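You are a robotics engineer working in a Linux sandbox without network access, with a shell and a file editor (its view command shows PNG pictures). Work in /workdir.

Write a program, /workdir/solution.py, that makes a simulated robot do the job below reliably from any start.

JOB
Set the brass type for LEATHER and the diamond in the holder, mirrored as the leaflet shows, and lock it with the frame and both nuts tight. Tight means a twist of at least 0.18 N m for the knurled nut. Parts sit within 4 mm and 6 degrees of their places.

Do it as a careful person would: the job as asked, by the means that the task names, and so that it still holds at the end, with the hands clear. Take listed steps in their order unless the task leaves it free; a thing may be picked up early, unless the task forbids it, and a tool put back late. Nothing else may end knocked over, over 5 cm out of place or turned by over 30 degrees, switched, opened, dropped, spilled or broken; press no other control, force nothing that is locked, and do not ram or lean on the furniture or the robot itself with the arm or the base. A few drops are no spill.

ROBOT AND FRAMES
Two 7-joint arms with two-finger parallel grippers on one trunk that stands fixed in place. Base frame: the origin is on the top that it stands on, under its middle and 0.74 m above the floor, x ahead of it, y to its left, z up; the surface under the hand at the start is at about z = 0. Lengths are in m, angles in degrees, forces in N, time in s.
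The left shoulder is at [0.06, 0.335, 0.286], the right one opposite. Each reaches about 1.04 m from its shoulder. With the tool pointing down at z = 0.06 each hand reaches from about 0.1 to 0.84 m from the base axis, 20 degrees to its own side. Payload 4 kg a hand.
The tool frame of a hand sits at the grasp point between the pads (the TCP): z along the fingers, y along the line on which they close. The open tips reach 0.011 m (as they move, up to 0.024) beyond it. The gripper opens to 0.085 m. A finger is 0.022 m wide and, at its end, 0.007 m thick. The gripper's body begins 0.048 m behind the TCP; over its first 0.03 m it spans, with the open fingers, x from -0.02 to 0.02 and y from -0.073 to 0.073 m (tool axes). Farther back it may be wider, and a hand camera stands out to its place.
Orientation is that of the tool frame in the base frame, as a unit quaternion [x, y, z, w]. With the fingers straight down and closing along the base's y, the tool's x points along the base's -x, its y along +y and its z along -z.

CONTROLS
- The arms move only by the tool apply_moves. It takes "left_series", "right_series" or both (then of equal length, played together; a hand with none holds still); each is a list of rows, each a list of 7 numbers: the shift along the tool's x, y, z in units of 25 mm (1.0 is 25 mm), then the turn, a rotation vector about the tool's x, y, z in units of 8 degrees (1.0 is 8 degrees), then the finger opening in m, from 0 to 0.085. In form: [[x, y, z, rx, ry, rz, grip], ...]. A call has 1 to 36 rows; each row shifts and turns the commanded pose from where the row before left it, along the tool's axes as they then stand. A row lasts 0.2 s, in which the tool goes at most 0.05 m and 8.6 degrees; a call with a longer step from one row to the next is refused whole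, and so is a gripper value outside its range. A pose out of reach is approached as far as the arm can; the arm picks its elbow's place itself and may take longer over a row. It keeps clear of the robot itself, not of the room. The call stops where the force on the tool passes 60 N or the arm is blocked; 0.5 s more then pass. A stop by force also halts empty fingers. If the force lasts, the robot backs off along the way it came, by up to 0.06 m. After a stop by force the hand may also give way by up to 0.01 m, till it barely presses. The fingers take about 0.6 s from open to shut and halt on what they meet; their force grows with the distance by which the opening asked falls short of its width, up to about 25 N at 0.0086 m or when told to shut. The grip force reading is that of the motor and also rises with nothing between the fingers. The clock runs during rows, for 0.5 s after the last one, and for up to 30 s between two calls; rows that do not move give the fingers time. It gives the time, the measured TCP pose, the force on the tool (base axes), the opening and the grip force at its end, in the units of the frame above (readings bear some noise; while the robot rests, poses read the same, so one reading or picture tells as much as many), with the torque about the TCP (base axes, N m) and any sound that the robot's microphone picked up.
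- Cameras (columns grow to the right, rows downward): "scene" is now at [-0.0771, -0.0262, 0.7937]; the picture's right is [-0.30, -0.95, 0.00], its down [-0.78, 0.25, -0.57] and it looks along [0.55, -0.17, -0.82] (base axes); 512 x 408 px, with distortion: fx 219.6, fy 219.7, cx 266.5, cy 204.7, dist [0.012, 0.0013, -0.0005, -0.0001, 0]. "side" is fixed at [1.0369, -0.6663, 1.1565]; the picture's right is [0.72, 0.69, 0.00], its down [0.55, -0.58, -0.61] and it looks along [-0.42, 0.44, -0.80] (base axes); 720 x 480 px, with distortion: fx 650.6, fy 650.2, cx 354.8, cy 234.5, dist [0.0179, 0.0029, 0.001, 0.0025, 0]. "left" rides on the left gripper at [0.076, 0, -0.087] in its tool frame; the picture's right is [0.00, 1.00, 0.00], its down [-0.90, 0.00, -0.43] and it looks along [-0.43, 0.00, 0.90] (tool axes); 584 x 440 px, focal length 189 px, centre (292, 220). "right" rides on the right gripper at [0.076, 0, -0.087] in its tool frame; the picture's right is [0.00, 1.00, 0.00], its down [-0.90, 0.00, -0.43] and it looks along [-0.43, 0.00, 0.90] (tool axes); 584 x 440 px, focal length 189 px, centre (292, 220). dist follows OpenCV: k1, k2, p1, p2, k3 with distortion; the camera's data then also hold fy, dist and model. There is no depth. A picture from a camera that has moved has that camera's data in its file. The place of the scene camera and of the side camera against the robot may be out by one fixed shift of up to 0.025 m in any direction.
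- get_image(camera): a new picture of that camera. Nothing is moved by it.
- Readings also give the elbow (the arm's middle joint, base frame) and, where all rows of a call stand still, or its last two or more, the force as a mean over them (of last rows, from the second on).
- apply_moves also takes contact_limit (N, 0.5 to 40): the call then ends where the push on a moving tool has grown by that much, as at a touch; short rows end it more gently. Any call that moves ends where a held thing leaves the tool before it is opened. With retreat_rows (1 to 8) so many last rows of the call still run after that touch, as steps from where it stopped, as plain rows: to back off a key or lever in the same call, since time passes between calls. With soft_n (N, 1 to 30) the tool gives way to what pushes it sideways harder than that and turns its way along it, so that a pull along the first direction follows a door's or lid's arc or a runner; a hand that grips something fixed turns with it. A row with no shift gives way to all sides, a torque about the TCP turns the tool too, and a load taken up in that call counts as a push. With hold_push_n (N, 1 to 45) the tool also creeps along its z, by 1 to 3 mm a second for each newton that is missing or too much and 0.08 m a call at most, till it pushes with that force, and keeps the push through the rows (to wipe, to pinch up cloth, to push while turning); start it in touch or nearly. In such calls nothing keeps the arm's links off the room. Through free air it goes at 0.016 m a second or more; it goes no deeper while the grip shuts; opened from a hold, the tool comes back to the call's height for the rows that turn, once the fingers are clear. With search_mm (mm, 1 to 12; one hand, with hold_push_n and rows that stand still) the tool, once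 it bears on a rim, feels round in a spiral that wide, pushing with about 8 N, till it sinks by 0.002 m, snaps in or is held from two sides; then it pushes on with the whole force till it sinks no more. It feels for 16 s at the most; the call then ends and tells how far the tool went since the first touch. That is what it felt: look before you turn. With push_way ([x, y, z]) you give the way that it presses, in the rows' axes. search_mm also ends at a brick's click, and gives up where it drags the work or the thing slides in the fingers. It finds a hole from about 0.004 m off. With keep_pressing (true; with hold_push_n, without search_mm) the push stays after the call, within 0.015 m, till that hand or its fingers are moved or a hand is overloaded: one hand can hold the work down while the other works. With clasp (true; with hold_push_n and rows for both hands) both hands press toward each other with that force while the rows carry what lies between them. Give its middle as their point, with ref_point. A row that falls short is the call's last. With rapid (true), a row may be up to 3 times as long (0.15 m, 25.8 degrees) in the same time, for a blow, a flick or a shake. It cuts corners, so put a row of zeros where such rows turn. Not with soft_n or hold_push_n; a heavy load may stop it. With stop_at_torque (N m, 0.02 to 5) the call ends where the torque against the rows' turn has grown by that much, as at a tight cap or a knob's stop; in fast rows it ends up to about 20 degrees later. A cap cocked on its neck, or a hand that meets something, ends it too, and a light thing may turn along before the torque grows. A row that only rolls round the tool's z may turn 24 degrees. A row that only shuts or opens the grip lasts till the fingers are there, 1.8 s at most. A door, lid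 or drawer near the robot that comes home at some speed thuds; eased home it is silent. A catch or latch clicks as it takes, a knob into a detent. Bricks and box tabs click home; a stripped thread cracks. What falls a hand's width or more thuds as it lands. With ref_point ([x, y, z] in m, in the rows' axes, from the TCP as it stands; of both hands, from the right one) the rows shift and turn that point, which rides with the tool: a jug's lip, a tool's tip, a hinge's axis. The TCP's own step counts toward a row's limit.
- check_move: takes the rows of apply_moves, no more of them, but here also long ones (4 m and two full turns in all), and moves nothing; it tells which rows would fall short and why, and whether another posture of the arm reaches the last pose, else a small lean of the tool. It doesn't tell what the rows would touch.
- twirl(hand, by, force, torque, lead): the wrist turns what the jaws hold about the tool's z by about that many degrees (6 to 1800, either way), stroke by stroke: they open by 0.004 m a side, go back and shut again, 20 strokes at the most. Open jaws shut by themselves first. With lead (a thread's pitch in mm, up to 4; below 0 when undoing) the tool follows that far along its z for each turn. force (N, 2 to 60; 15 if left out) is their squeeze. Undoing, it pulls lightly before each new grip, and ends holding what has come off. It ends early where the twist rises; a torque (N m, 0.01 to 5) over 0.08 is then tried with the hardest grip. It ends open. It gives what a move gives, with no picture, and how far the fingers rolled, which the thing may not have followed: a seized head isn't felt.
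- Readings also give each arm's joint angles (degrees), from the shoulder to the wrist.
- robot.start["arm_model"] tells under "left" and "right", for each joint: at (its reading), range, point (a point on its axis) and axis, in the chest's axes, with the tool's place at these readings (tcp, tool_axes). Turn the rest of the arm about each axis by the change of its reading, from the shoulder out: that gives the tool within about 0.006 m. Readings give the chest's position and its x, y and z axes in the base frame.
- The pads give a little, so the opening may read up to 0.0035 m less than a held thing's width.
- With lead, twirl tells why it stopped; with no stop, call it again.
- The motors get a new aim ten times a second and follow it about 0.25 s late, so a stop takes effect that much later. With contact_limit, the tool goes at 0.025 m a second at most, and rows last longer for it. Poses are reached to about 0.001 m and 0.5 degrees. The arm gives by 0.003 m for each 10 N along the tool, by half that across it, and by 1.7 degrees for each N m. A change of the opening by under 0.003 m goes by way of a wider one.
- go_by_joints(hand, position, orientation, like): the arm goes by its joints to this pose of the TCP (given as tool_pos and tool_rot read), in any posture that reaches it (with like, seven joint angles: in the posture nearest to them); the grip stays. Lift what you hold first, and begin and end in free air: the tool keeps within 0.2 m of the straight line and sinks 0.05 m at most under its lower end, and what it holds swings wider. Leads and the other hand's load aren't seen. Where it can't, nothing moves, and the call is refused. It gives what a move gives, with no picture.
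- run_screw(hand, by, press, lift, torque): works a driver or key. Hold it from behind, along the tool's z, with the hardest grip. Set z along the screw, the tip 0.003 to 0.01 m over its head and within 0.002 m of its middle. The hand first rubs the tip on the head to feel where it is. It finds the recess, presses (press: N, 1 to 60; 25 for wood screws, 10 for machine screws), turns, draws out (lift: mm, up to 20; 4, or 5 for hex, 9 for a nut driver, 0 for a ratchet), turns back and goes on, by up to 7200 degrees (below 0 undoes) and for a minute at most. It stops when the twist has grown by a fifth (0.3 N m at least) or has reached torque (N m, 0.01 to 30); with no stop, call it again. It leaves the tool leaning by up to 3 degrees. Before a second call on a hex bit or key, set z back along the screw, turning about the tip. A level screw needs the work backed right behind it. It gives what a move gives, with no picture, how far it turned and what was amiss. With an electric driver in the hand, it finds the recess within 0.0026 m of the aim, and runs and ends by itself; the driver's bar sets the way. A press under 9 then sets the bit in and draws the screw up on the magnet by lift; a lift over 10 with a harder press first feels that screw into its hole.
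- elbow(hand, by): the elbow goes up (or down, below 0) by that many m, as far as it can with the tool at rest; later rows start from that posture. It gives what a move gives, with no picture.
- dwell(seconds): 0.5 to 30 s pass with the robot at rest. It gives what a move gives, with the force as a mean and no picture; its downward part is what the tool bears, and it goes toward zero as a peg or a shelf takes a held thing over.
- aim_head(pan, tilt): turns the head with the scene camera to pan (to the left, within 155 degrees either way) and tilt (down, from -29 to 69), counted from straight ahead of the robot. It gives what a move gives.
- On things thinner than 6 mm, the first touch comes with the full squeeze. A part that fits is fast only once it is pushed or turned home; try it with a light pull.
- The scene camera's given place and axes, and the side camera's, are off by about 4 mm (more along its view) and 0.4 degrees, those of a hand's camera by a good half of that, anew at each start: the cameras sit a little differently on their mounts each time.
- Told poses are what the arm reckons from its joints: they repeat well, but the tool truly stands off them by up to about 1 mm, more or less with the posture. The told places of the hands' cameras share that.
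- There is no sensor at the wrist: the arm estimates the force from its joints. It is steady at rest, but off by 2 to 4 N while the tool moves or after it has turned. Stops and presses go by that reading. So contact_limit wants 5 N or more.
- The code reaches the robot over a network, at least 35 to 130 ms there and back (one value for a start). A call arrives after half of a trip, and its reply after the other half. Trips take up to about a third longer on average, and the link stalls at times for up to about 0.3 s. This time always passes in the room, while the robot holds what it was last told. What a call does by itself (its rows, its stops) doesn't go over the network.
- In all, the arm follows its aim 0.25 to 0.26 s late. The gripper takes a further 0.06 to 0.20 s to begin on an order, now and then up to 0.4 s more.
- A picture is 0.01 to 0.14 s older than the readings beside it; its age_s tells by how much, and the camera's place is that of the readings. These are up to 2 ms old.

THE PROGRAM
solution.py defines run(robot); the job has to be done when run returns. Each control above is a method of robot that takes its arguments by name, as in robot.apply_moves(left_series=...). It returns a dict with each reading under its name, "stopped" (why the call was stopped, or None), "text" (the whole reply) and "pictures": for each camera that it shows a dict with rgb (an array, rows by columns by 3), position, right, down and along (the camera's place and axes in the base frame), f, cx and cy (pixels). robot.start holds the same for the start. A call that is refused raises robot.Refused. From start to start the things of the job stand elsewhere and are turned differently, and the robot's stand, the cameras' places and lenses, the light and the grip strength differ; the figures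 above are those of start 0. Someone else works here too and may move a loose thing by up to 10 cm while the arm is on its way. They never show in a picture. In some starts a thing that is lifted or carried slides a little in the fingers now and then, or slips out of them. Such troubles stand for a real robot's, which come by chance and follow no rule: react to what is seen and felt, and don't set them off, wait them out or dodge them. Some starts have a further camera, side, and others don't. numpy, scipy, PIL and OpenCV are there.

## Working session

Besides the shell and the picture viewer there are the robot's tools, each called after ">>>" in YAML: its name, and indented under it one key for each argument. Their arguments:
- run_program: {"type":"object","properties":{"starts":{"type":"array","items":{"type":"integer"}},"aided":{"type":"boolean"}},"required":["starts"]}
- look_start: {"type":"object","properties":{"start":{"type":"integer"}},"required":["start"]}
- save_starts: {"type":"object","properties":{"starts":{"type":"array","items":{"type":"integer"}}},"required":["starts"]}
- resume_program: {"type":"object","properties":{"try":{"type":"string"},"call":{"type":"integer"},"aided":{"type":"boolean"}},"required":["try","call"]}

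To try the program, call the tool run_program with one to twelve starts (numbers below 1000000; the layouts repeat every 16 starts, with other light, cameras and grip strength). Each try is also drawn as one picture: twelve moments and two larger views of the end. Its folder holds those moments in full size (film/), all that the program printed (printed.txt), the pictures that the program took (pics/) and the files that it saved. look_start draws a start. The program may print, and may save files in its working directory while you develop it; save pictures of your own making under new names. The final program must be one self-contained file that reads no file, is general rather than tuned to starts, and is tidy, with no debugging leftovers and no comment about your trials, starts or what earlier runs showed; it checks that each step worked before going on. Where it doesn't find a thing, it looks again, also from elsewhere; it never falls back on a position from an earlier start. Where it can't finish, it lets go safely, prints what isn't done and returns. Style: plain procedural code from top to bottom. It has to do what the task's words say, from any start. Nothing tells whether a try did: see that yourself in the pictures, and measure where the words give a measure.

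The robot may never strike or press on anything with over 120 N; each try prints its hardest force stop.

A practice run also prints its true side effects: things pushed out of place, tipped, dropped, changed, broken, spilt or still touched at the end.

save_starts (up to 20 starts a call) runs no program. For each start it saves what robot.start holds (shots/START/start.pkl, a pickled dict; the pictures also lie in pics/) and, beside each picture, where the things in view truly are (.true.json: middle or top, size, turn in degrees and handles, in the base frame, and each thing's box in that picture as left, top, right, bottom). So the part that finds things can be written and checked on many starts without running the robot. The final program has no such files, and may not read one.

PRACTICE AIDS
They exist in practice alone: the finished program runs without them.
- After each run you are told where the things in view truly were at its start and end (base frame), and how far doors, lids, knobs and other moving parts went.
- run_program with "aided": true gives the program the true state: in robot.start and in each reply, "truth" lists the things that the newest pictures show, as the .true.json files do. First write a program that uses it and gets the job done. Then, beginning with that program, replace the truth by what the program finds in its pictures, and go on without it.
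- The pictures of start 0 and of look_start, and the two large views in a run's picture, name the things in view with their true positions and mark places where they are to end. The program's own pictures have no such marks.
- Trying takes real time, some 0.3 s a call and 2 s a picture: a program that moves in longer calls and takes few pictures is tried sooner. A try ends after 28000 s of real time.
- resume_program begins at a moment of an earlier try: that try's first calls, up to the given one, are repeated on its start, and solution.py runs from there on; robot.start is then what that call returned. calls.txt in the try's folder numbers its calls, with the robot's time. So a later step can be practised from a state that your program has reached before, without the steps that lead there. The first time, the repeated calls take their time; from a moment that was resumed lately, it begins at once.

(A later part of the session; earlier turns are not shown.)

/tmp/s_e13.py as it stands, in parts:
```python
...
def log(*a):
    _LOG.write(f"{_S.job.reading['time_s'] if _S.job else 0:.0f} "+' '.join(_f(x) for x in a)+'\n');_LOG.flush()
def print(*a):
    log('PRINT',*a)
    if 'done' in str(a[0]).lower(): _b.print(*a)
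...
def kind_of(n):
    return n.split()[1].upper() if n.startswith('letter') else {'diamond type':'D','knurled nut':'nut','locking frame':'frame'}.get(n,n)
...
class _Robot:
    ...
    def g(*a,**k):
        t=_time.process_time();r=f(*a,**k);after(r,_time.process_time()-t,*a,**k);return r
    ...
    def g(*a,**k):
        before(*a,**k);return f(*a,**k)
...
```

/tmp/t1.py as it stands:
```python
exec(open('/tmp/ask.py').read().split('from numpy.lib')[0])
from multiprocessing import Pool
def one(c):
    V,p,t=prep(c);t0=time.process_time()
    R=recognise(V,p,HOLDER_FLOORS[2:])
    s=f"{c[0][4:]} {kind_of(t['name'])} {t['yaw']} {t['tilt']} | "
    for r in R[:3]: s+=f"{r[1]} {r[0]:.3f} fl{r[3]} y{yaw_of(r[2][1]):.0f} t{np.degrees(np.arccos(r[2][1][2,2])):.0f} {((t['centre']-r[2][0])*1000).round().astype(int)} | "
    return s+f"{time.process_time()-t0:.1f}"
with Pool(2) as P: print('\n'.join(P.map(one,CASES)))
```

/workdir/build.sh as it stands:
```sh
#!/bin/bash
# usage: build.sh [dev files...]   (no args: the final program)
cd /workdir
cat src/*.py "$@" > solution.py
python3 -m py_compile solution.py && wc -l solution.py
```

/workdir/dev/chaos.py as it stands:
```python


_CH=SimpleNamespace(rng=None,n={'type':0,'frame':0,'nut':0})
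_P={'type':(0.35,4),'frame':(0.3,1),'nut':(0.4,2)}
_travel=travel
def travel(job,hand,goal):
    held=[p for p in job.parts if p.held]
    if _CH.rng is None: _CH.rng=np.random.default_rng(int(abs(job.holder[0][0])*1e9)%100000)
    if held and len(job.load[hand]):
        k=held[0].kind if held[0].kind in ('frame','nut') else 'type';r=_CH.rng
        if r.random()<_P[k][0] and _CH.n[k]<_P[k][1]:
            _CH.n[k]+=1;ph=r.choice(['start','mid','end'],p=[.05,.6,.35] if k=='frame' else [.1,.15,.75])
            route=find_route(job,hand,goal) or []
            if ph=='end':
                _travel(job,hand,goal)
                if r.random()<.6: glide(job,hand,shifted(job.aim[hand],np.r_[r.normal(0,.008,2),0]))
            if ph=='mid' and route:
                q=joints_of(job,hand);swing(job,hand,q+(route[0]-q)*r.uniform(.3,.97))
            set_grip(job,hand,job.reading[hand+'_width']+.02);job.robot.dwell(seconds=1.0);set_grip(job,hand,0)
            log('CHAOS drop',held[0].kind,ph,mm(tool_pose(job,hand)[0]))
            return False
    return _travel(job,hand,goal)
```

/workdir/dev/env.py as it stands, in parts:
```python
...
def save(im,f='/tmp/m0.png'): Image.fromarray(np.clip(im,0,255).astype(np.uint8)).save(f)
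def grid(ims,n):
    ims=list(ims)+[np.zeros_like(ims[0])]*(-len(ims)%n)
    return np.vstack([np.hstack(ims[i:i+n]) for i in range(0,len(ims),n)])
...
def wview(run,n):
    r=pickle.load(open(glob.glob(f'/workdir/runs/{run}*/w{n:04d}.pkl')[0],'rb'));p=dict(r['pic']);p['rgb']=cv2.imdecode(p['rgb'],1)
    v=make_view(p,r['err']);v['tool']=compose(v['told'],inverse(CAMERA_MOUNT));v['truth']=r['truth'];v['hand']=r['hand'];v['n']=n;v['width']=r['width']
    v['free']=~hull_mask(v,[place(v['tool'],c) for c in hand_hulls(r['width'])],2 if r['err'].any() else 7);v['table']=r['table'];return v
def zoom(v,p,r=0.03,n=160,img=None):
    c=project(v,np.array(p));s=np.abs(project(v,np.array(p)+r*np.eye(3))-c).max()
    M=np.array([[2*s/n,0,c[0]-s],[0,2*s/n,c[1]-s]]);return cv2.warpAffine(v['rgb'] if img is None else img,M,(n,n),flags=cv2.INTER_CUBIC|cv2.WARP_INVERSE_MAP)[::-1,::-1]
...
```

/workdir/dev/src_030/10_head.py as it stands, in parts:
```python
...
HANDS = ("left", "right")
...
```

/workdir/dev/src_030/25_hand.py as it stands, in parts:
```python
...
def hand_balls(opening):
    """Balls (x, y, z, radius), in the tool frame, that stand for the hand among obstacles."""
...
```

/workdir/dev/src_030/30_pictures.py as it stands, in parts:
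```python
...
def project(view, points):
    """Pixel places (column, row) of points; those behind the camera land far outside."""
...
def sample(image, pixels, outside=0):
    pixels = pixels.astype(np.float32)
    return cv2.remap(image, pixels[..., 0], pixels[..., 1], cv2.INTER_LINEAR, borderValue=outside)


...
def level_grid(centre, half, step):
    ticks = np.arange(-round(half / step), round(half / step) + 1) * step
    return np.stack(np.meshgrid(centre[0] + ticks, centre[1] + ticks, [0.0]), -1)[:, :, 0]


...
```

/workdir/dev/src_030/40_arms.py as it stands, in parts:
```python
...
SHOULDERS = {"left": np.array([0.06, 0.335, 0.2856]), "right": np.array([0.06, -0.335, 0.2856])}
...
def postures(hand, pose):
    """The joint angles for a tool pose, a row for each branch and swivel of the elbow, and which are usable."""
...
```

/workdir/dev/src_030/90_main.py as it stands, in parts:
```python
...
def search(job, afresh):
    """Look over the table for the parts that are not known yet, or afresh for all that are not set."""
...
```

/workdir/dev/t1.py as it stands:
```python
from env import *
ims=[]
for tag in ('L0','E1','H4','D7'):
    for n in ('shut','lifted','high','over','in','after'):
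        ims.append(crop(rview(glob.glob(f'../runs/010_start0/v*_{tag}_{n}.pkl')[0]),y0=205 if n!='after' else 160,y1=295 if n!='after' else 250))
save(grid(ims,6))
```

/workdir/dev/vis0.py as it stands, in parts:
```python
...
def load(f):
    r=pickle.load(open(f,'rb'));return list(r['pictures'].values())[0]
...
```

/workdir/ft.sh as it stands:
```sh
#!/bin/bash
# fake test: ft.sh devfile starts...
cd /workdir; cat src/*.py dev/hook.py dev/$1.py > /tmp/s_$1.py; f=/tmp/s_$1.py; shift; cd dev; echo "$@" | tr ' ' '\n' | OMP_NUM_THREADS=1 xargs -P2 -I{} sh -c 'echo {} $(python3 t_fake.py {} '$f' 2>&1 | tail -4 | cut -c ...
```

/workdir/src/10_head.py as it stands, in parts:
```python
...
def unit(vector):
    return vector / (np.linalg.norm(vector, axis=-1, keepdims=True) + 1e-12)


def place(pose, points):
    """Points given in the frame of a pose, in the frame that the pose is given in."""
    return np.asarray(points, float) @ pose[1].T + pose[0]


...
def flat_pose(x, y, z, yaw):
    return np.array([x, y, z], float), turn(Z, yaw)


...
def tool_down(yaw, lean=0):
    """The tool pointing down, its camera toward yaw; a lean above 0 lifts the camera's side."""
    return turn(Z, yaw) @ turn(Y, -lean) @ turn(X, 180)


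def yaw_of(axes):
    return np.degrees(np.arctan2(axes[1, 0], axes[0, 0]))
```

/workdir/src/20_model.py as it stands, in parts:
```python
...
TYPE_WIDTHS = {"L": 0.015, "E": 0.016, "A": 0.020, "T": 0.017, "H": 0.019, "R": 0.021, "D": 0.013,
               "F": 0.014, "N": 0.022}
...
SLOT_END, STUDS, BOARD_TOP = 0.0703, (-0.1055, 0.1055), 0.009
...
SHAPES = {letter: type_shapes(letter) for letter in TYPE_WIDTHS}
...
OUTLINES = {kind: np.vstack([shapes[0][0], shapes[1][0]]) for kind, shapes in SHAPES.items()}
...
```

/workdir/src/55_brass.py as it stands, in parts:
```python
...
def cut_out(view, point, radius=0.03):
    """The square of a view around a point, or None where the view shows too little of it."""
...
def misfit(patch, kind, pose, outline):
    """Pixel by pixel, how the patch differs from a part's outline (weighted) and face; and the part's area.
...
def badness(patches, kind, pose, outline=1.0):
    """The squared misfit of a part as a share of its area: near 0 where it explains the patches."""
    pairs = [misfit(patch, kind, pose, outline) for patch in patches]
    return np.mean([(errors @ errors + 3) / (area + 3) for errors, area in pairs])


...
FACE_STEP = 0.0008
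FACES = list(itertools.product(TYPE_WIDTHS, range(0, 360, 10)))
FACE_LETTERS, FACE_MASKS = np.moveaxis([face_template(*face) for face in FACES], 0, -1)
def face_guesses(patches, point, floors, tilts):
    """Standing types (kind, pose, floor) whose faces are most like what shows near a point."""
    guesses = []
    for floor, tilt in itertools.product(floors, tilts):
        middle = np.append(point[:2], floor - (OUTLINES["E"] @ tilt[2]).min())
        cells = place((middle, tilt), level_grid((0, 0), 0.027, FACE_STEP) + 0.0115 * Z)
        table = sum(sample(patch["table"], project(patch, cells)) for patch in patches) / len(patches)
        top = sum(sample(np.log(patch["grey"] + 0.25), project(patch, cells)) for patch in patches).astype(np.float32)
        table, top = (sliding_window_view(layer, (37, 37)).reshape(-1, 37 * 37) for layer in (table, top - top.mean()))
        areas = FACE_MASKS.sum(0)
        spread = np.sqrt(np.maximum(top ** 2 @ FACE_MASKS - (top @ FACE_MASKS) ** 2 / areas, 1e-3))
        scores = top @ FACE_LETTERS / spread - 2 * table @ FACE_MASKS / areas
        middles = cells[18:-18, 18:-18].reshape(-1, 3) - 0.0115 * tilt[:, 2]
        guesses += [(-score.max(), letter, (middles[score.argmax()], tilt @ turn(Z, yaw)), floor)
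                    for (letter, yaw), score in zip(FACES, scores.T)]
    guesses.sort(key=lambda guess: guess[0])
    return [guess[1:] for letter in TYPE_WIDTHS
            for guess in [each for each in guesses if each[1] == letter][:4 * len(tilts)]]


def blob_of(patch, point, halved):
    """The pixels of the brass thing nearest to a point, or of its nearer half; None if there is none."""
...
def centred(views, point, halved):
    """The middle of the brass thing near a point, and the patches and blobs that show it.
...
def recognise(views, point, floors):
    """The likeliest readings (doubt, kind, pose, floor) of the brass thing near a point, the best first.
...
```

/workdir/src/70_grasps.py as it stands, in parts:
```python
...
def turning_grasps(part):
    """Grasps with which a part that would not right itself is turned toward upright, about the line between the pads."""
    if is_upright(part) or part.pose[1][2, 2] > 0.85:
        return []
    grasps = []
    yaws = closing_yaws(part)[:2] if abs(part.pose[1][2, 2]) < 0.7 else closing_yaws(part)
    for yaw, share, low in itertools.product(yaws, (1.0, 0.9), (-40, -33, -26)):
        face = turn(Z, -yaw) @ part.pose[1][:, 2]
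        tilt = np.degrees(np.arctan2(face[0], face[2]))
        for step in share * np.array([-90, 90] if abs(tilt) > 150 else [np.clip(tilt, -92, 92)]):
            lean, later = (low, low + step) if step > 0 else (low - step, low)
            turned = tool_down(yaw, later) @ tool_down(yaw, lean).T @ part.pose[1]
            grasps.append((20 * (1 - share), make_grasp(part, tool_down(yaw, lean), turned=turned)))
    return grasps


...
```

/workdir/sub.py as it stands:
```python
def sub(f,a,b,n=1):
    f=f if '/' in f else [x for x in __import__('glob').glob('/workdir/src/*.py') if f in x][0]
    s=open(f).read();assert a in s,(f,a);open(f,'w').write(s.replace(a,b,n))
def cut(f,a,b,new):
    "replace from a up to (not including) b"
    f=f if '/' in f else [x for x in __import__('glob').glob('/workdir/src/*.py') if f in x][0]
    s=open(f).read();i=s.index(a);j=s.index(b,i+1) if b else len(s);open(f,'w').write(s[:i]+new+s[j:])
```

View /tmp/m1.png

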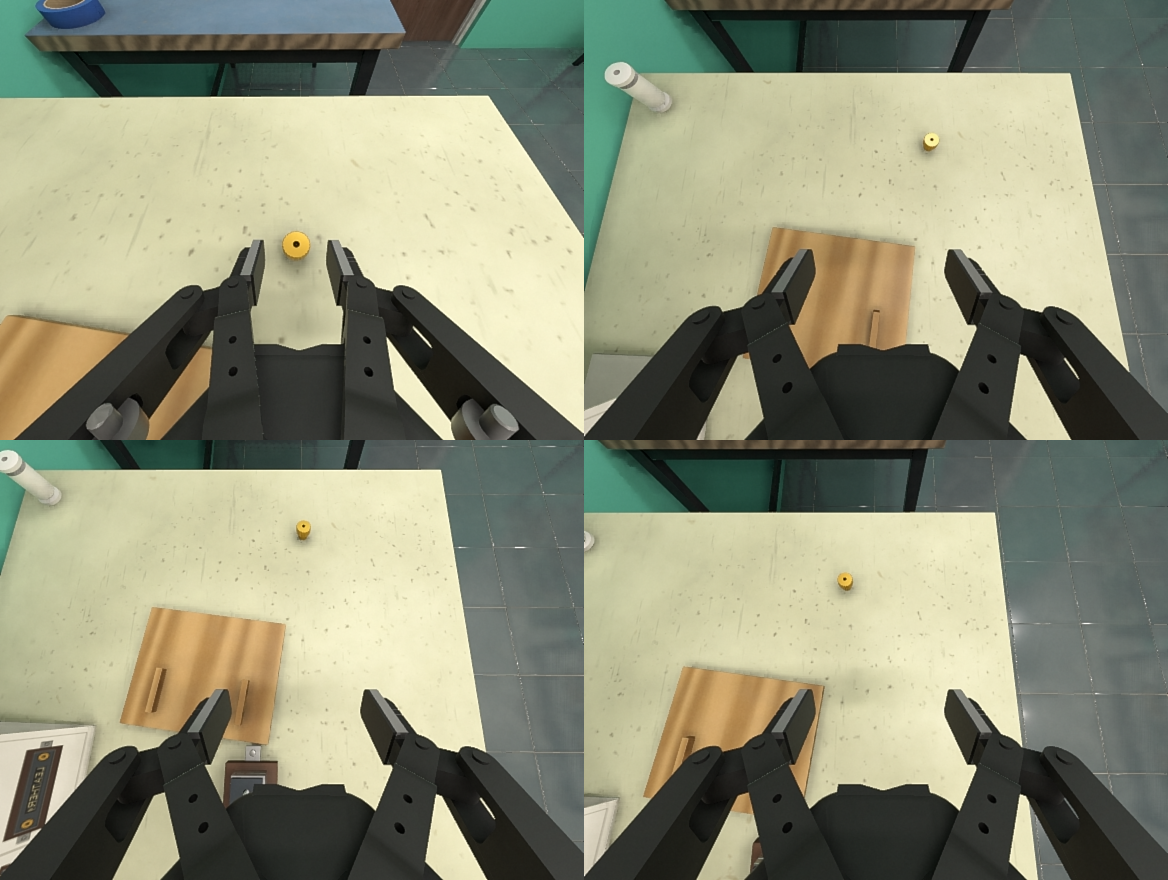

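```bash
cd /workdir; sed -n '686,700p' runs/030_start97/calls.txt | cut -c1-260; ls runs/030_start97 | grep -v "^w" ; grep -il "someone\|moved" runs/030_start97/*.txt
```

```text
686 1303.5 s apply_moves
687 1308.7 s apply_moves
688 1313.2 s go_by_joints
689 1313.3 s get_image
690 1314.3 s apply_moves
691 1316.0 s apply_moves
692 1317.6 s apply_moves
693 1318.8 s apply_moves
694 1320.5 s apply_moves
695 1323.3 s go_by_joints
696 1324.5 s apply_moves
697 1324.5 s get_image
698 1326.5 s apply_moves
699 1326.5 s get_image
700 1328.5 s apply_moves
calls.txt
film
film.png
log.txt
pics
printed.txt
solution.py
runs/030_start97/log.txt
```

```bash
cd /workdir; ./py <<'E'
import json
# reach map: for which leans can a small part at z=.017 be gripped, by radial distance from the shoulder
for lean in (40,50,60,65,70,75,80):
    best=0
    for r in np.arange(0.8,1.1,0.005):
        R=tool_down(0,lean);tips=np.array([0.06+r,-0.335,0.012]);p=tips-0.022*R[:,2]
        j,u=postures('right',(p,R))
        if u.any(): best=r
    b=hand_balls(0.044);w=place((np.array([0,0,0.012])-0.022*R[:,2],R),b[:,:3])[:,2]-b[:,3]
    print(lean,round(best,3),'lowest body',w[-5:].round(3),'fingers',w[:-5].min().round(4))
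# how far do parts lie in the saved starts
for s in range(16):
    T=json.load(open(glob.glob(f'/workdir/shots/{s}/pics/*scene.true.json')[0]))
    T=T if isinstance(T,list) else T.get('things',T)
    o=[]
    for t in T:
        if kind_of(t['name']) in OUTLINES:
            c=np.array(t.get('centre',t.get('middle')));d=min(np.linalg.norm((c-SHOULDERS[h])[:2]) for h in HANDS)
            if d>0.78: o.append((kind_of(t['name']),round(d,2)))
    print(s,o)
E
```

```text
40 0.94 lowest body [0.065 0.048 0.113 0.135 0.139] fingers 0.0053
50 0.98 lowest body [0.049 0.028 0.104 0.131 0.125] fingers 0.0039
60 1.005 lowest body [0.03  0.006 0.091 0.122 0.106] fingers 0.0027
65 1.015 lowest body [ 0.02  -0.005  0.084  0.116  0.095] fingers 0.0022
70 1.02 lowest body [ 0.009 -0.016  0.076  0.109  0.083] fingers 0.0018
75 1.025 lowest body [-0.002 -0.027  0.067  0.101  0.07 ] fingers 0.0015
80 1.02 lowest body [-0.013 -0.038  0.057  0.092  0.056] fingers -0.0017
0 [('frame', np.float64(0.78)), ('nut', np.float64(0.9))]
1 [('nut', np.float64(0.79)), ('nut', np.float64(0.92))]
2 [('frame', np.float64(0.78))]
3 [('frame', np.float64(0.8))]
4 [('frame', np.float64(0.8))]
5 [('nut', np.float64(0.85))]
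6 []
7 [('frame', np.float64(0.79))]
8 []
9 [('frame', np.float64(0.8)), ('nut', np.float64(0.83))]
10 []
11 [('frame', np.float64(0.82)), ('nut', np.float64(0.89))]
12 [('frame', np.float64(0.79)), ('nut', np.float64(0.93))]
13 []
14 []
15 []
```

```bash
cd /workdir/dev; time OMP_NUM_THREADS=1 python3 t_rec.py 024 030 2>&1 | cut -c1-220
```

```text
up 030_start92 [499, 501, 503] [('E', 0.168, 0.0, -27, 1.0), ('E', 0.168, 0.0, -27, 1.0), ('L', 0.224, 0.0, -29, 1.0)] truth E tilt 0 off 0.8 margin 0.06
up 030_start92 [505, 507, 509] [('E', 0.177, 0.0, -27, 1.0), ('E', 0.18, 0.0, -28, 1.0), ('L', 0.18, 0.0, -29, 1.0)] truth E tilt 0 off 0.8 margin 0.00
none 030_start93 [76, 78, 80] [('A', 0.084, 0.0, 107, 1.0), ('A', 0.175, 0.0, -132, 1.0), ('L', 0.266, 0.0, -131, 1.0)]
nut 030_start97 [764, 766, 768] [('nut', 0.059, 0.0, -1, 1.0), ('L', 0.076, 0.0, 36, -1.0), ('L', 0.076, 0.0, -144, -1.0)] truth nut tilt 0 off 1.0 margin 0.02
nut 030_start97 [801, 803, 805] [('nut', 0.058, 0.0, 0, 1.0), ('L', 0.078, 0.0, -156, -1.0), ('L', 0.078, 0.0, 24, -1.0)] truth nut tilt 0 off 1.1 margin 0.02
nut 030_start97 [844, 846, 848] [('nut', 0.057, 0.0, -9, 1.0), ('L', 0.074, 0.0, -147, -1.0), ('L', 0.074, 0.0, 33, -1.0)] truth nut tilt 0 off 1.1 margin 0.02
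up 371 [0.032 0.084 0.113 0.14  0.177] cpu 0.30054906197574127
nut 100 [0.016 0.05  0.075 0.116 0.147] cpu 0.7229648057500008
lying 31 [0.035 0.069 0.095 0.1   0.101] cpu 0.9078087168709685
none 65 [0.084 9.    9.    9.    9.   ] cpu 0.028045859000000294
real	1m55.713s
user	3m41.812s
sys	0m6.675s
```

```bash
cd /workdir/dev; time OMP_NUM_THREADS=1 python3 t_rec.py 017 021 022 023 2>&1 | cut -c1-220; grep -n "(76 78 80)" ../runs/030_start93/log.txt | cut -c1-200
```

```text
up 017_start33 [77, 79, 81] [('L', 0.217, 0.009, -155, 0.9), ('L', 0.218, 0.009, -155, 0.9), ('L', 0.285, 0.0, -139, 0.9)] truth L tilt 0 off 0.9 margin 0.11
up 017_start33 [89, 91, 93] [('T', 0.312, 0.009, -171, 0.9), ('N', 0.404, 0.0, -8, 0.9), ('N', 0.404, 0.0, 172, 0.9)] truth F tilt 0 off 2.9 margin 0.09
up 017_start38 [105, 107, 109] [('H', 0.365, 0.009, -3, 0.9), ('H', 0.365, 0.009, 177, 0.9), ('H', 0.366, 0.009, 4, 0.9)] truth F tilt 0 off 9.8 margin 0.00
lying 017_start39 [183, 185, 187] [('T', 0.1, 0.0, 175, -0.2), ('T', 0.101, 0.0, -5, -0.2), ('A', 0.101, 0.0, 84, 0.0)] truth A tilt 90 off 1.4 margin 0.02
up 545 [0.031 0.084 0.113 0.142 0.365] cpu 0.3028776875137612
nut 168 [0.019 0.054 0.08  0.102 0.11 ] cpu 0.6531803890833323
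lying 72 [0.048 0.075 0.092 0.118 0.144] cpu 0.8211079517916663
none 92 [0.294 9.    9.    9.    9.   ] cpu 0.23741422747826127
13:162 recognise (76 78 80) [253 177 15.5] ((A 0.084 0 107 1) (A 0.175 0 -132 1) (L 0.266 0 -131 1)) (A off [-17 92 0] 106 0) cpu 1.48
real	3m11.356s
user	6m5.667s
sys	0m12.194s
```

```bash
cd /workdir; grep -h -E "recognise \((77 79 81|89 91 93)\)" runs/017_start33/log.txt | cut -c1-200; grep -h "recognise (105 107 109)" runs/017_start38/log.txt | cut -c1-200; ./py <<'E'
ims=[]
for run,ns in (('017_start33',(77,79,81)),('017_start33',(89,91,93)),('017_start38',(105,107,109)),('030_start92',(505,507,509))):
    l=[l for l in open(f'/workdir/runs/{run}/log.txt') if 'recognise (%d %d %d)'%ns in l][0]
    p=np.array([float(x) for x in re.search(r'\[(\S+) (\S+) (\S+)\]',l).groups()])/1000
    V=[wview(run,n) for n in ns];print([np.degrees(np.arccos(unit(v['pose'][0]-p)[2])).round() for v in V])
    ims.append(np.hstack([zoom(v,p,0.04,170) for v in V]))
save(grid(ims,2))
E
```

```text
155 recognise (77 79 81) [303 -10.3 16] ((L 0.071 0.009 21 1) (L 0.312 0.009 -159 1) (L 0.578 0 -70 1)) (L off [-0.1 0.4 0] 22 0) cpu 1.28
170 recognise (89 91 93) [124 -44.2 16] ((F 0.096 0.009 6 1) (L 0.642 0 -153 1) (L 0.746 0.009 -170 1)) (F off [0.6 0.9 0] 6 0) cpu 1.24
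199 recognise (105 107 109) [157 90.5 16] ((F 0.047 0.009 -33 1) (F 0.426 0 -33 1) (F 0.527 0 -42 1)) (F off [-1 -1 0] -34 0) cpu 1.23
[np.float64(27.0), np.float64(27.0), np.float64(27.0)]
[np.float64(23.0), np.float64(32.0), np.float64(23.0)]
[np.float64(27.0), np.float64(27.0), np.float64(28.0)]
[np.float64(27.0), np.float64(27.0), np.float64(27.0)]
```

```bash
cd /workdir; ./py <<'E'
G={}
for f in sorted(glob.glob('/workdir/dev/src_030/*.py')): exec(open(f).read(),G)
ims=[]
for run,ns in (('017_start33',(77,79,81)),('017_start33',(89,91,93)),('017_start38',(105,107,109))):
    l=[l for l in open(f'/workdir/runs/{run}/log.txt') if 'recognise (%d %d %d)'%ns in l][0]
    p=np.array([float(x) for x in re.search(r'\[(\S+) (\S+) (\S+)\]',l).groups()])/1000
    V=[wview(run,n) for n in ns]
    mid,found=centred(V,p,False);P=[a for a,_ in found];print(run,ns,len(P),(mid-p)*1000)
    f=lambda R:[(r[1],round(float(r[0]),3),r[3],round(yaw_of(r[2][1])),round(float(r[2][1][2,2]),1)) for r in R[:3]]
    print(' old',f(G['recognise'](V,p,(0.0,BOARD_TOP))));print(' new',f(recognise(V,p,(0.0,BOARD_TOP))))
    print(' oldg',[(g[0],g[2],round(yaw_of(g[1][1]))) for g in G['face_guesses'](P,mid,(0.0,BOARD_TOP)) if g[0] in 'LF'])
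    print(' newg',[(g[0],g[2],round(yaw_of(g[1][1]))) for g in face_guesses(P,mid,(0.0,BOARD_TOP),[np.eye(3)]) if g[0] in 'LF'])
E
```

```text
017_start33 (77, 79, 81) 2 [-2.085  0.68  -0.   ]
 old [('L', 0.292, 0.009, -158, 1.0), ('L', 0.293, 0.009, -158, 1.0), ('nut', 0.326, 0.009, 7, -1.0)]
 new [('L', 0.217, 0.009, -155, 0.9), ('L', 0.218, 0.009, -155, 0.9), ('L', 0.285, 0.0, -139, 0.9)]
 oldg [('L', 0.009, -160), ('L', 0.0, -150), ('L', 0.0, -160), ('L', 0.009, -150), ('F', 0.009, 130), ('F', 0.009, 140), ('F', 0.0, 120), ('F', 0.0, 130)]
 newg [('L', 0.009, -160), ('L', 0.0, -150), ('L', 0.0, -160), ('L', 0.009, -150), ('F', 0.009, 130), ('F', 0.009, 140), ('F', 0.0, 120), ('F', 0.0, 130)]
017_start33 (89, 91, 93) 3 [ 0.917 -6.745 -0.   ]
 old [('nut', 0.406, 0.009, 10, -1.0), ('E', 0.477, 0.0, 51, 1.0), ('nut', 0.489, 0.0, 5, -1.0)]
 new [('T', 0.312, 0.009, -171, 0.9), ('N', 0.404, 0.0, -8, 0.9), ('N', 0.404, 0.0, 172, 0.9)]
 oldg [('L', 0.0, 10), ('L', 0.0, -10), ('L', 0.009, -150), ('L', 0.0, 0), ('F', 0.0, 0), ('F', 0.0, 140), ('F', 0.0, -10), ('F', 0.0, -20)]
 newg [('L', 0.0, 10), ('L', 0.0, -10), ('L', 0.009, -150), ('L', 0.0, 0), ('F', 0.0, 0), ('F', 0.0, 140), ('F', 0.0, -10), ('F', 0.0, -20)]
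017_start38 (105, 107, 109) 2 [-0.32  -0.189  0.   ]
 old [('F', 0.442, 0.009, -40, 1.0), ('F', 0.449, 0.009, -42, 1.0), ('nut', 0.452, 0.009, -2, -1.0)]
 new [('H', 0.365, 0.009, -3, 0.9), ('H', 0.365, 0.009, 177, 0.9), ('H', 0.366, 0.009, 4, 0.9)]
 oldg [('L', 0.0, 40), ('L', 0.0, 50), ('L', 0.009, 0), ('L', 0.009, 10), ('F', 0.009, -40), ('F', 0.0, -30), ('F', 0.009, -30), ('F', 0.0, -50)]
 newg [('L', 0.0, 40), ('L', 0.0, 50), ('L', 0.009, 0), ('L', 0.009, 10), ('F', 0.009, -40), ('F', 0.0, -30), ('F', 0.009, -30), ('F', 0.0, -50)]
```

View /tmp/m0.png

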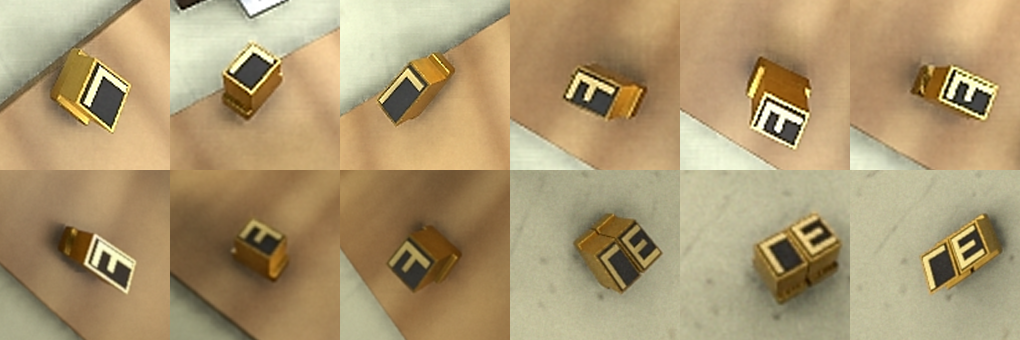

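```bash
cd /workdir; ./py <<'E'
ims=[]
for run,ns in (('017_start33',(77,79,81)),('017_start33',(89,91,93)),('017_start38',(105,107,109))):
    l=[l for l in open(f'/workdir/runs/{run}/log.txt') if 'recognise (%d %d %d)'%ns in l][0]
    p=np.array([float(x) for x in re.search(r'\[(\S+) (\S+) (\S+)\]',l).groups()])/1000
    V=[wview(run,n) for n in ns]
    T=min([t for t in V[-1]['truth'] if 'centre' in t and kind_of(t['name']) in SHAPES],key=lambda t:np.linalg.norm(t['centre']-p));k=kind_of(T['name']);pose=flat_pose(*T['centre'],T['yaw'])
    P=[cut_out(v,p) for v in V]
    print(run,k,[round(float(badness([q],k,pose)),3) for q in P],[round(float(badness([q],k,pose,0)),3) for q in P],[len(b) if (b:=blob_of(q,p,False)) is not None else None for q in P],[v['table'].round(2) for v in V])
    row=[]
    for q in P:
        e=misfit(q,k,pose,1.0)[0].reshape(q['grey'].shape)
        row+=[cv2.resize(a,(130,130),interpolation=cv2.INTER_NEAREST) for a in (q['grey']*200,q['brass']*255,128+e*128)]
    ims.append(np.hstack(row))
save(np.vstack(ims))
E
```

```text
017_start33 L [0.086, 0.091, 0.067] [0.123, 0.092, 0.067] [931, 303, 814] [array([-0.02, -0.14,  5.47], dtype=float32), array([-0.02, -0.14,  5.49], dtype=float32), array([-0.01, -0.13,  5.56], dtype=float32)]
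017_start33 F [0.094, 0.2, 0.17] [0.077, 0.341, 0.189] [279, 492, 236] [array([-0.02, -0.13,  5.54], dtype=float32), array([-0.02, -0.14,  5.49], dtype=float32), array([-0.02, -0.14,  5.54], dtype=float32)]
017_start38 F [0.188, 0.136, 0.128] [0.109, 0.18, 0.17] [450, 376, 987] [array([ 0.  , -0.21,  5.18], dtype=float32), array([ 0. , -0.2,  5.2], dtype=float32), array([ 0.01, -0.2 ,  5.25], dtype=float32)]
```

View /tmp/m0.png

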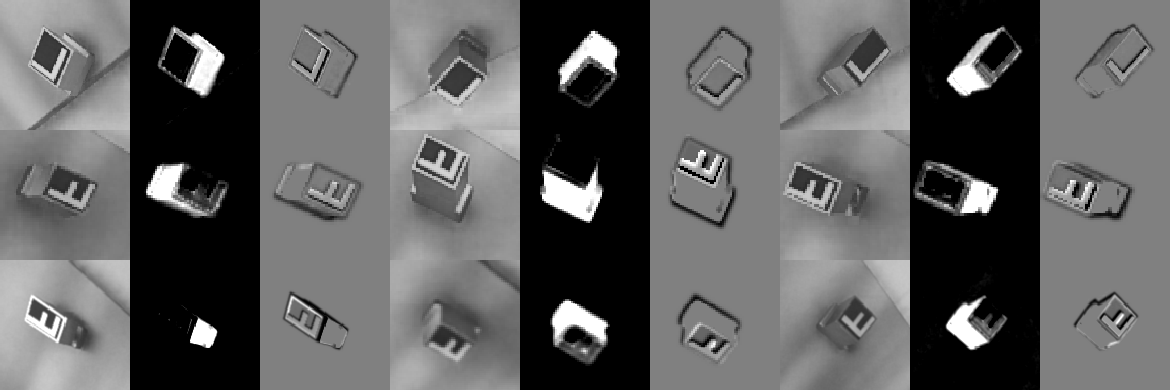

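```bash
cd /workdir; ./py <<'E'
ims=[]
for run,ns in (('017_start33',(77,79,81)),('017_start33',(89,91,93)),('017_start38',(105,107,109))):
    l=[l for l in open(f'/workdir/runs/{run}/log.txt') if 'recognise (%d %d %d)'%ns in l][0]
    p=np.array([float(x) for x in re.search(r'\[(\S+) (\S+) (\S+)\]',l).groups()])/1000
    V=[wview(run,n) for n in ns]
    T=min([t for t in V[-1]['truth'] if 'centre' in t and kind_of(t['name']) in SHAPES],key=lambda t:np.linalg.norm(t['centre']-p));k=kind_of(T['name']);pose=flat_pose(*T['centre'],T['yaw'])
    mid,found=centred(V,p,False);P=[a for a,_ in found]
    print(run,k,'truth-p',(T['centre']-p)*1000,'truth-mid',(T['centre']-mid)*1000,[len(b) for _,b in found],[q['grey'].shape for q in P],badness(P,k,pose),badness(P,k,pose,0))
    print([(g[2],round(yaw_of(g[1][1])),((T['centre']-g[1][0])*1000).round(),round(float(badness(P,k,g[1],0)),2)) for g in face_guesses(P,mid,(0.0,BOARD_TOP),[np.eye(3)]) if g[0]==k])
    row=[]
    for q,b in found:
        m=np.zeros(q['grey'].shape);m[b[:,1],b[:,0]]=255
        row+=[cv2.resize(a.astype(np.float32),(130,130),interpolation=cv2.INTER_NEAREST) for a in (q['grey']*200,q['brass']*255,m)]
    ims.append(np.hstack(row+[np.zeros((130,130))]*(9-len(row))))
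save(np.vstack(ims))
E
```

```text
017_start33 L truth-p [0.  1.3 5. ] truth-mid [2.085 0.62  5.   ] [931, 814] [(100, 100), (101, 101)] 0.0765215 0.0951882
[(0.009, -160, array([ 5., -2.,  0.]), 0.07), (0.0, -150, array([9., 2., 9.]), 0.07), (0.0, -160, array([9., 1., 9.]), 0.07), (0.009, -150, array([ 5., -1.,  0.]), 0.08)]
017_start33 F truth-p [ 1.  -5.8  5. ] truth-mid [0.083 0.945 5.   ] [492, 279, 236] [(66, 66), (58, 58), (58, 58)] 0.15477093 0.20233087
[(0.0, 0, array([-13., -11.,   9.]), 0.14), (0.0, 140, array([ 13., -12.,   9.]), 0.16), (0.0, -10, array([-13., -10.,   9.]), 0.14), (0.0, -20, array([-13.,  -9.,   9.]), 0.14)]
017_start38 F truth-p [-1.  -3.5  5. ] truth-mid [-0.68  -3.311  5.   ] [987, 450] [(125, 124), (123, 123)] 0.15815273 0.1393475
[(0.009, -40, array([-13., -15.,   0.]), 0.18), (0.0, -30, array([-13., -10.,   9.]), 0.2), (0.009, -30, array([-13., -15.,   0.]), 0.2), (0.0, -50, array([-13.,   9.,   9.]), 0.2)]
```

```bash
cd /workdir; ./py <<'E'
ims=[]
for run,ns in (('017_start33',(77,79,81)),('017_start33',(89,91,93)),('017_start38',(105,107,109))):
    l=[l for l in open(f'/workdir/runs/{run}/log.txt') if 'recognise (%d %d %d)'%ns in l][0]
    p=np.array([float(x) for x in re.search(r'\[(\S+) (\S+) (\S+)\]',l).groups()])/1000
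    V=[wview(run,n) for n in ns]
    T=min([t for t in V[-1]['truth'] if 'centre' in t and kind_of(t['name']) in SHAPES],key=lambda t:np.linalg.norm(t['centre']-p));k=kind_of(T['name']);pose=flat_pose(*T['centre'],T['yaw'])
    mid,found=centred(V,p,False);P=[a for a,_ in found]
    cells=level_grid(mid,0.027,FACE_STEP)+(0.009+0.0235)*Z
    L=[sample(np.log(q['grey']+.25),project(q,cells)) for q in P];top=sum(L).astype(np.float32)
    tab=sum(sample(q['table'],project(q,cells)) for q in P)/len(P)
    W,Tb=(sliding_window_view(a,(37,37)).reshape(-1,37*37) for a in (top-top.mean(),tab));areas=FACE_MASKS.sum(0)
    S=W@FACE_LETTERS/np.sqrt(np.maximum(W**2@FACE_MASKS-(W@FACE_MASKS)**2/areas,1e-3));i=FACES.index((k,int(round(T['yaw'],-1))%360))
    s=S[:,i].reshape(33,33);print(k,'ncc at true yaw',s.max(),np.unravel_index(s.argmax(),s.shape),'best any',S.max(),FACES[S.max(0).argmax()],'table',tab.max())
    row=[cv2.resize(a.astype(np.float32),(160,160),interpolation=cv2.INTER_NEAREST) for a in [l*150+128 for l in L]+[top/len(L)*150+128,tab*255,s*255]]
    ims.append(np.hstack(row+[np.zeros((160,160))]*(6-len(row))))
save(np.vstack(ims))
E
```

```text
L ncc at true yaw 0.9208426 (np.int64(16), np.int64(19)) best any 0.9208426 ('L', 20) table 1.0
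F ncc at true yaw 0.8335048 (np.int64(16), np.int64(15)) best any 0.8843723 ('F', 0) table 0.6584137
F ncc at true yaw 0.85763735 (np.int64(12), np.int64(16)) best any 0.85763735 ('F', 330) table 0.5
```

```bash
cd /workdir; python3 - <<'E'
from sub import *
sub('55_brass','''        table = sum(sample(patch["table"], project(patch, cells)) for patch in patches) / len(patches)
''','''        table = sum(sample(patch["table"], project(patch, cells)) for patch in patches) / len(patches)
        table = cv2.erode(table, np.ones((7, 7)))
''')
sub('55_brass','''    guesses.sort(key=lambda guess: guess[0])
    return [guess[1:] for letter in TYPE_WIDTHS
            for guess in [each for each in guesses if each[1] == letter][:4 * len(tilts)]]''','''    guesses.sort(key=lambda guess: guess[0])
    guesses = [guess[1:] for guess in guesses if guess[0] < guesses[0][0] + 0.3]
    return [guess for letter in TYPE_WIDTHS
            for guess in [each for each in guesses if each[0] == letter][:6 * len(tilts)]]''')
E
./py /tmp/t1.py | cut -c1-130; cd dev;  OMP_NUM_THREADS=1 python3 t_rec.py 017 021 022 023 024 030 2>&1 | cut -c1-220
```

```text
start88 L -26.0 25 | L 0.115 fl0.024 y-25 t24 [1 1 0] | L 0.163 fl0.024 y-38 t24 [1 1 1] | F 0.215 fl0.024 y-27 t25 [-1 -1  0] | 3
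start88 L -26.0 25 | L 0.116 fl0.024 y-25 t24 [1 1 0] | L 0.165 fl0.024 y-39 t24 [1 1 1] | F 0.229 fl0.024 y-27 t25 [-1 -1  0] | 3
start88 L -26.0 25 | L 0.117 fl0.024 y-25 t24 [1 0 0] | L 0.169 fl0.024 y-41 t24 [2 0 1] | F 0.227 fl0.024 y-29 t25 [-1 -1  0] | 3
start89 L -8.0 24 | L 0.135 fl0.024 y-10 t24 [-1 -1  1] | F 0.190 fl0.024 y-12 t24 [-1 -3  1] | L 0.205 fl0.024 y-179 t25 [ 1 -3  
start89 L -8.0 24 | L 0.158 fl0.024 y-16 t24 [-2  0  0] | L 0.158 fl0.024 y-16 t25 [-2  0  0] | L 0.159 fl0.024 y-11 t24 [-1 -1  0
start89 L -8.0 24 | L 0.161 fl0.024 y-4 t25 [0 0 0] | L 0.211 fl0.024 y-6 t25 [ 0 -1  2] | L 0.221 fl0.024 y-177 t24 [ 2 -3  1] | 
start91 T 29.0 19 | T 0.109 fl0.024 y28 t25 [-1 -1  1] | L 0.178 fl0.024 y-150 t25 [-1 -2  1] | T 0.180 fl0.024 y37 t25 [ 1 -1  1]
start91 T 29.0 19 | T 0.111 fl0.024 y28 t25 [-1 -1  0] | T 0.178 fl0.024 y-149 t24 [-2  2 -1] | T 0.190 fl0.024 y34 t27 [ 1 -1  1]
start92 E 0.0 27 | E 0.163 fl0.031 y-1 t25 [-2  1 -1] | E 0.171 fl0.024 y2 t24 [-2  1 -2] | E 0.179 fl0.031 y-3 t26 [-2  1 -1] | 6
start92 E 0.0 27 | E 0.109 fl0.024 y-1 t24 [-1  1  0] | E 0.110 fl0.024 y-1 t25 [-1  1  0] | E 0.159 fl0.024 y7 t26 [-2  1 -1] | 3
start92 E 0.0 26 | E 0.124 fl0.024 y-0 t24 [-2  1 -1] | E 0.125 fl0.024 y-1 t25 [-2  1 -1] | E 0.149 fl0.024 y4 t26 [-2  0 -1] | 3
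start94 E 2.0 24 | E 0.170 fl0.024 y4 t25 [-3  1 -1] | E 0.175 fl0.031 y-0 t25 [-2  1 -1] | E 0.185 fl0.024 y-3 t25 [-4  1 -1] | 6
start94 E 1.0 23 | E 0.105 fl0.024 y-1 t24 [-1  1  0] | E 0.110 fl0.024 y-2 t25 [-1  1  0] | E 0.138 fl0.024 y-1 t25 [-3  2 -1] | 
start95 E -45.0 23 | E 0.143 fl0.024 y-43 t24 [-2 -2  1] | E 0.146 fl0.024 y-43 t24 [-2 -2  0] | E 0.152 fl0.024 y-39 t24 [-1 -2  
start95 E -45.0 23 | E 0.159 fl0.024 y-43 t24 [-1 -2  1] | E 0.160 fl0.031 y-43 t24 [-1 -1  1] | E 0.161 fl0.024 y-42 t24 [-1 -2  
start63 E -48.0 40 | E 0.214 fl0.024 y-48 t24 [-3 -2  1] | E 0.216 fl0.024 y-49 t24 [-3 -2  1] | D 0.219 fl0.024 y-51 t100 [3 2 6]
start87 E 94.0 61 | D 0.173 fl0.024 y-64 t66 [0 1 1] | D 0.173 fl0.024 y116 t66 [0 1 1] | L 0.173 fl0.024 y123 t67 [-1  1  0] | 6.
start59 E -88.0 66 | L 0.199 fl0.024 y-89 t66 [ 0 -1  2] | D 0.205 fl0.024 y89 t66 [ 0 -1  2] | D 0.205 fl0.024 y-91 t66 [ 0 -1  2
start62 E -1.0 71 | D 0.108 fl0.024 y-5 t68 [-2 -1 -2] | D 0.109 fl0.024 y175 t67 [-2 -1 -2] | D 0.109 fl0.024 y-5 t67 [-2 -1 -2] 
start45 R -88.0 69 | L 0.121 fl0.031 y96 t90 [-1  1 -1] | L 0.124 fl0.031 y-82 t90 [-1  1 -1] | T 0.125 fl0.031 y-78 t90 [-1  1 -2
lying 017_start39 [183, 185, 187] [('T', 0.1, 0.0, 175, -0.2), ('T', 0.101, 0.0, -5, -0.2), ('A', 0.101, 0.0, 84, 0.0)] truth A tilt 90 off 1.4 margin 0.02
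up 030_start92 [499, 501, 503] [('E', 0.168, 0.0, -27, 1.0), ('E', 0.168, 0.0, -27, 1.0), ('L', 0.224, 0.0, -29, 1.0)] truth E tilt 0 off 0.8 margin 0.06
up 030_start92 [505, 507, 509] [('E', 0.177, 0.0, -27, 1.0), ('L', 0.18, 0.0, -29, 1.0), ('L', 0.181, 0.0, -29, 1.0)] truth E tilt 0 off 0.8 margin 0.00
none 030_start93 [76, 78, 80] [('A', 0.084, 0.0, 107, 1.0), ('A', 0.175, 0.0, -132, 1.0), ('A', 0.187, 0.0, -11, 1.0)]
nut 030_start97 [764, 766, 768] [('nut', 0.059, 0.0, -1, 1.0), ('L', 0.076, 0.0, 36, -1.0), ('L', 0.076, 0.0, -144, -1.0)] truth nut tilt 0 off 1.0 margin 0.02
nut 030_start97 [801, 803, 805] [('nut', 0.058, 0.0, 0, 1.0), ('L', 0.078, 0.0, -156, -1.0), ('L', 0.078, 0.0, 24, -1.0)] truth nut tilt 0 off 1.1 margin 0.02
nut 030_start97 [844, 846, 848] [('nut', 0.057, 0.0, -9, 1.0), ('L', 0.074, 0.0, -147, -1.0), ('L', 0.074, 0.0, 33, -1.0)] truth nut tilt 0 off 1.1 margin 0.02
up 915 [0.031 0.084 0.112 0.137 0.177] cpu 0.2757429880174866
nut 268 [0.016 0.052 0.079 0.112 0.147] cpu 0.7436424621455221
lying 104 [0.035 0.074 0.095 0.108 0.144] cpu 0.9389065465288465
none 157 [0.084 9.    9.    9.    9.   ] cpu 0.1638067702993631
```

```bash
cd /workdir; grep -n "erode(table" src/55_brass.py; ./build.sh; awk 'length>120{print FILENAME": "FNR}' src/*.py; python3 -m pyflakes solution.py 2>&1 | head; time ./ft.sh e13 0 9 2>&1 | cut -c1-260
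```

```text
110:        table = cv2.erode(table, np.ones((7, 7)))
1739 solution.py
src/70_grasps.py: 74
python3.13: No module named pyflakes
0 L:r E:l^3 A:r T:r H:r E:r R:r D:r frame:l50 nut:l nut:r40>r cpu 10.95853304862976
9 L:r-26>r E:r A:r T:r H:l E:r R:r D:r frame:r42 nut:r50>l-26^3>r nut:r50>r-26>r cpu 24.687604665756226
real	0m25.538s
user	0m35.775s
sys	0m1.074s
```

```bash
cd /workdir; python3 - <<'E'
from sub import *
sub('70_grasps','"""Grasps with which a part that would not right itself is turned toward upright, about the line between the pads."""','"""Grasps with which a part that would not right itself is turned up, about the line between the pads."""')
E
awk 'length>120{print FILENAME": "FNR}' src/*.py; ./build.sh dev/hook.py dev/chaos.py; ls runs | tail -2
```

```text
1845 solution.py
030_start97
030_start98
```

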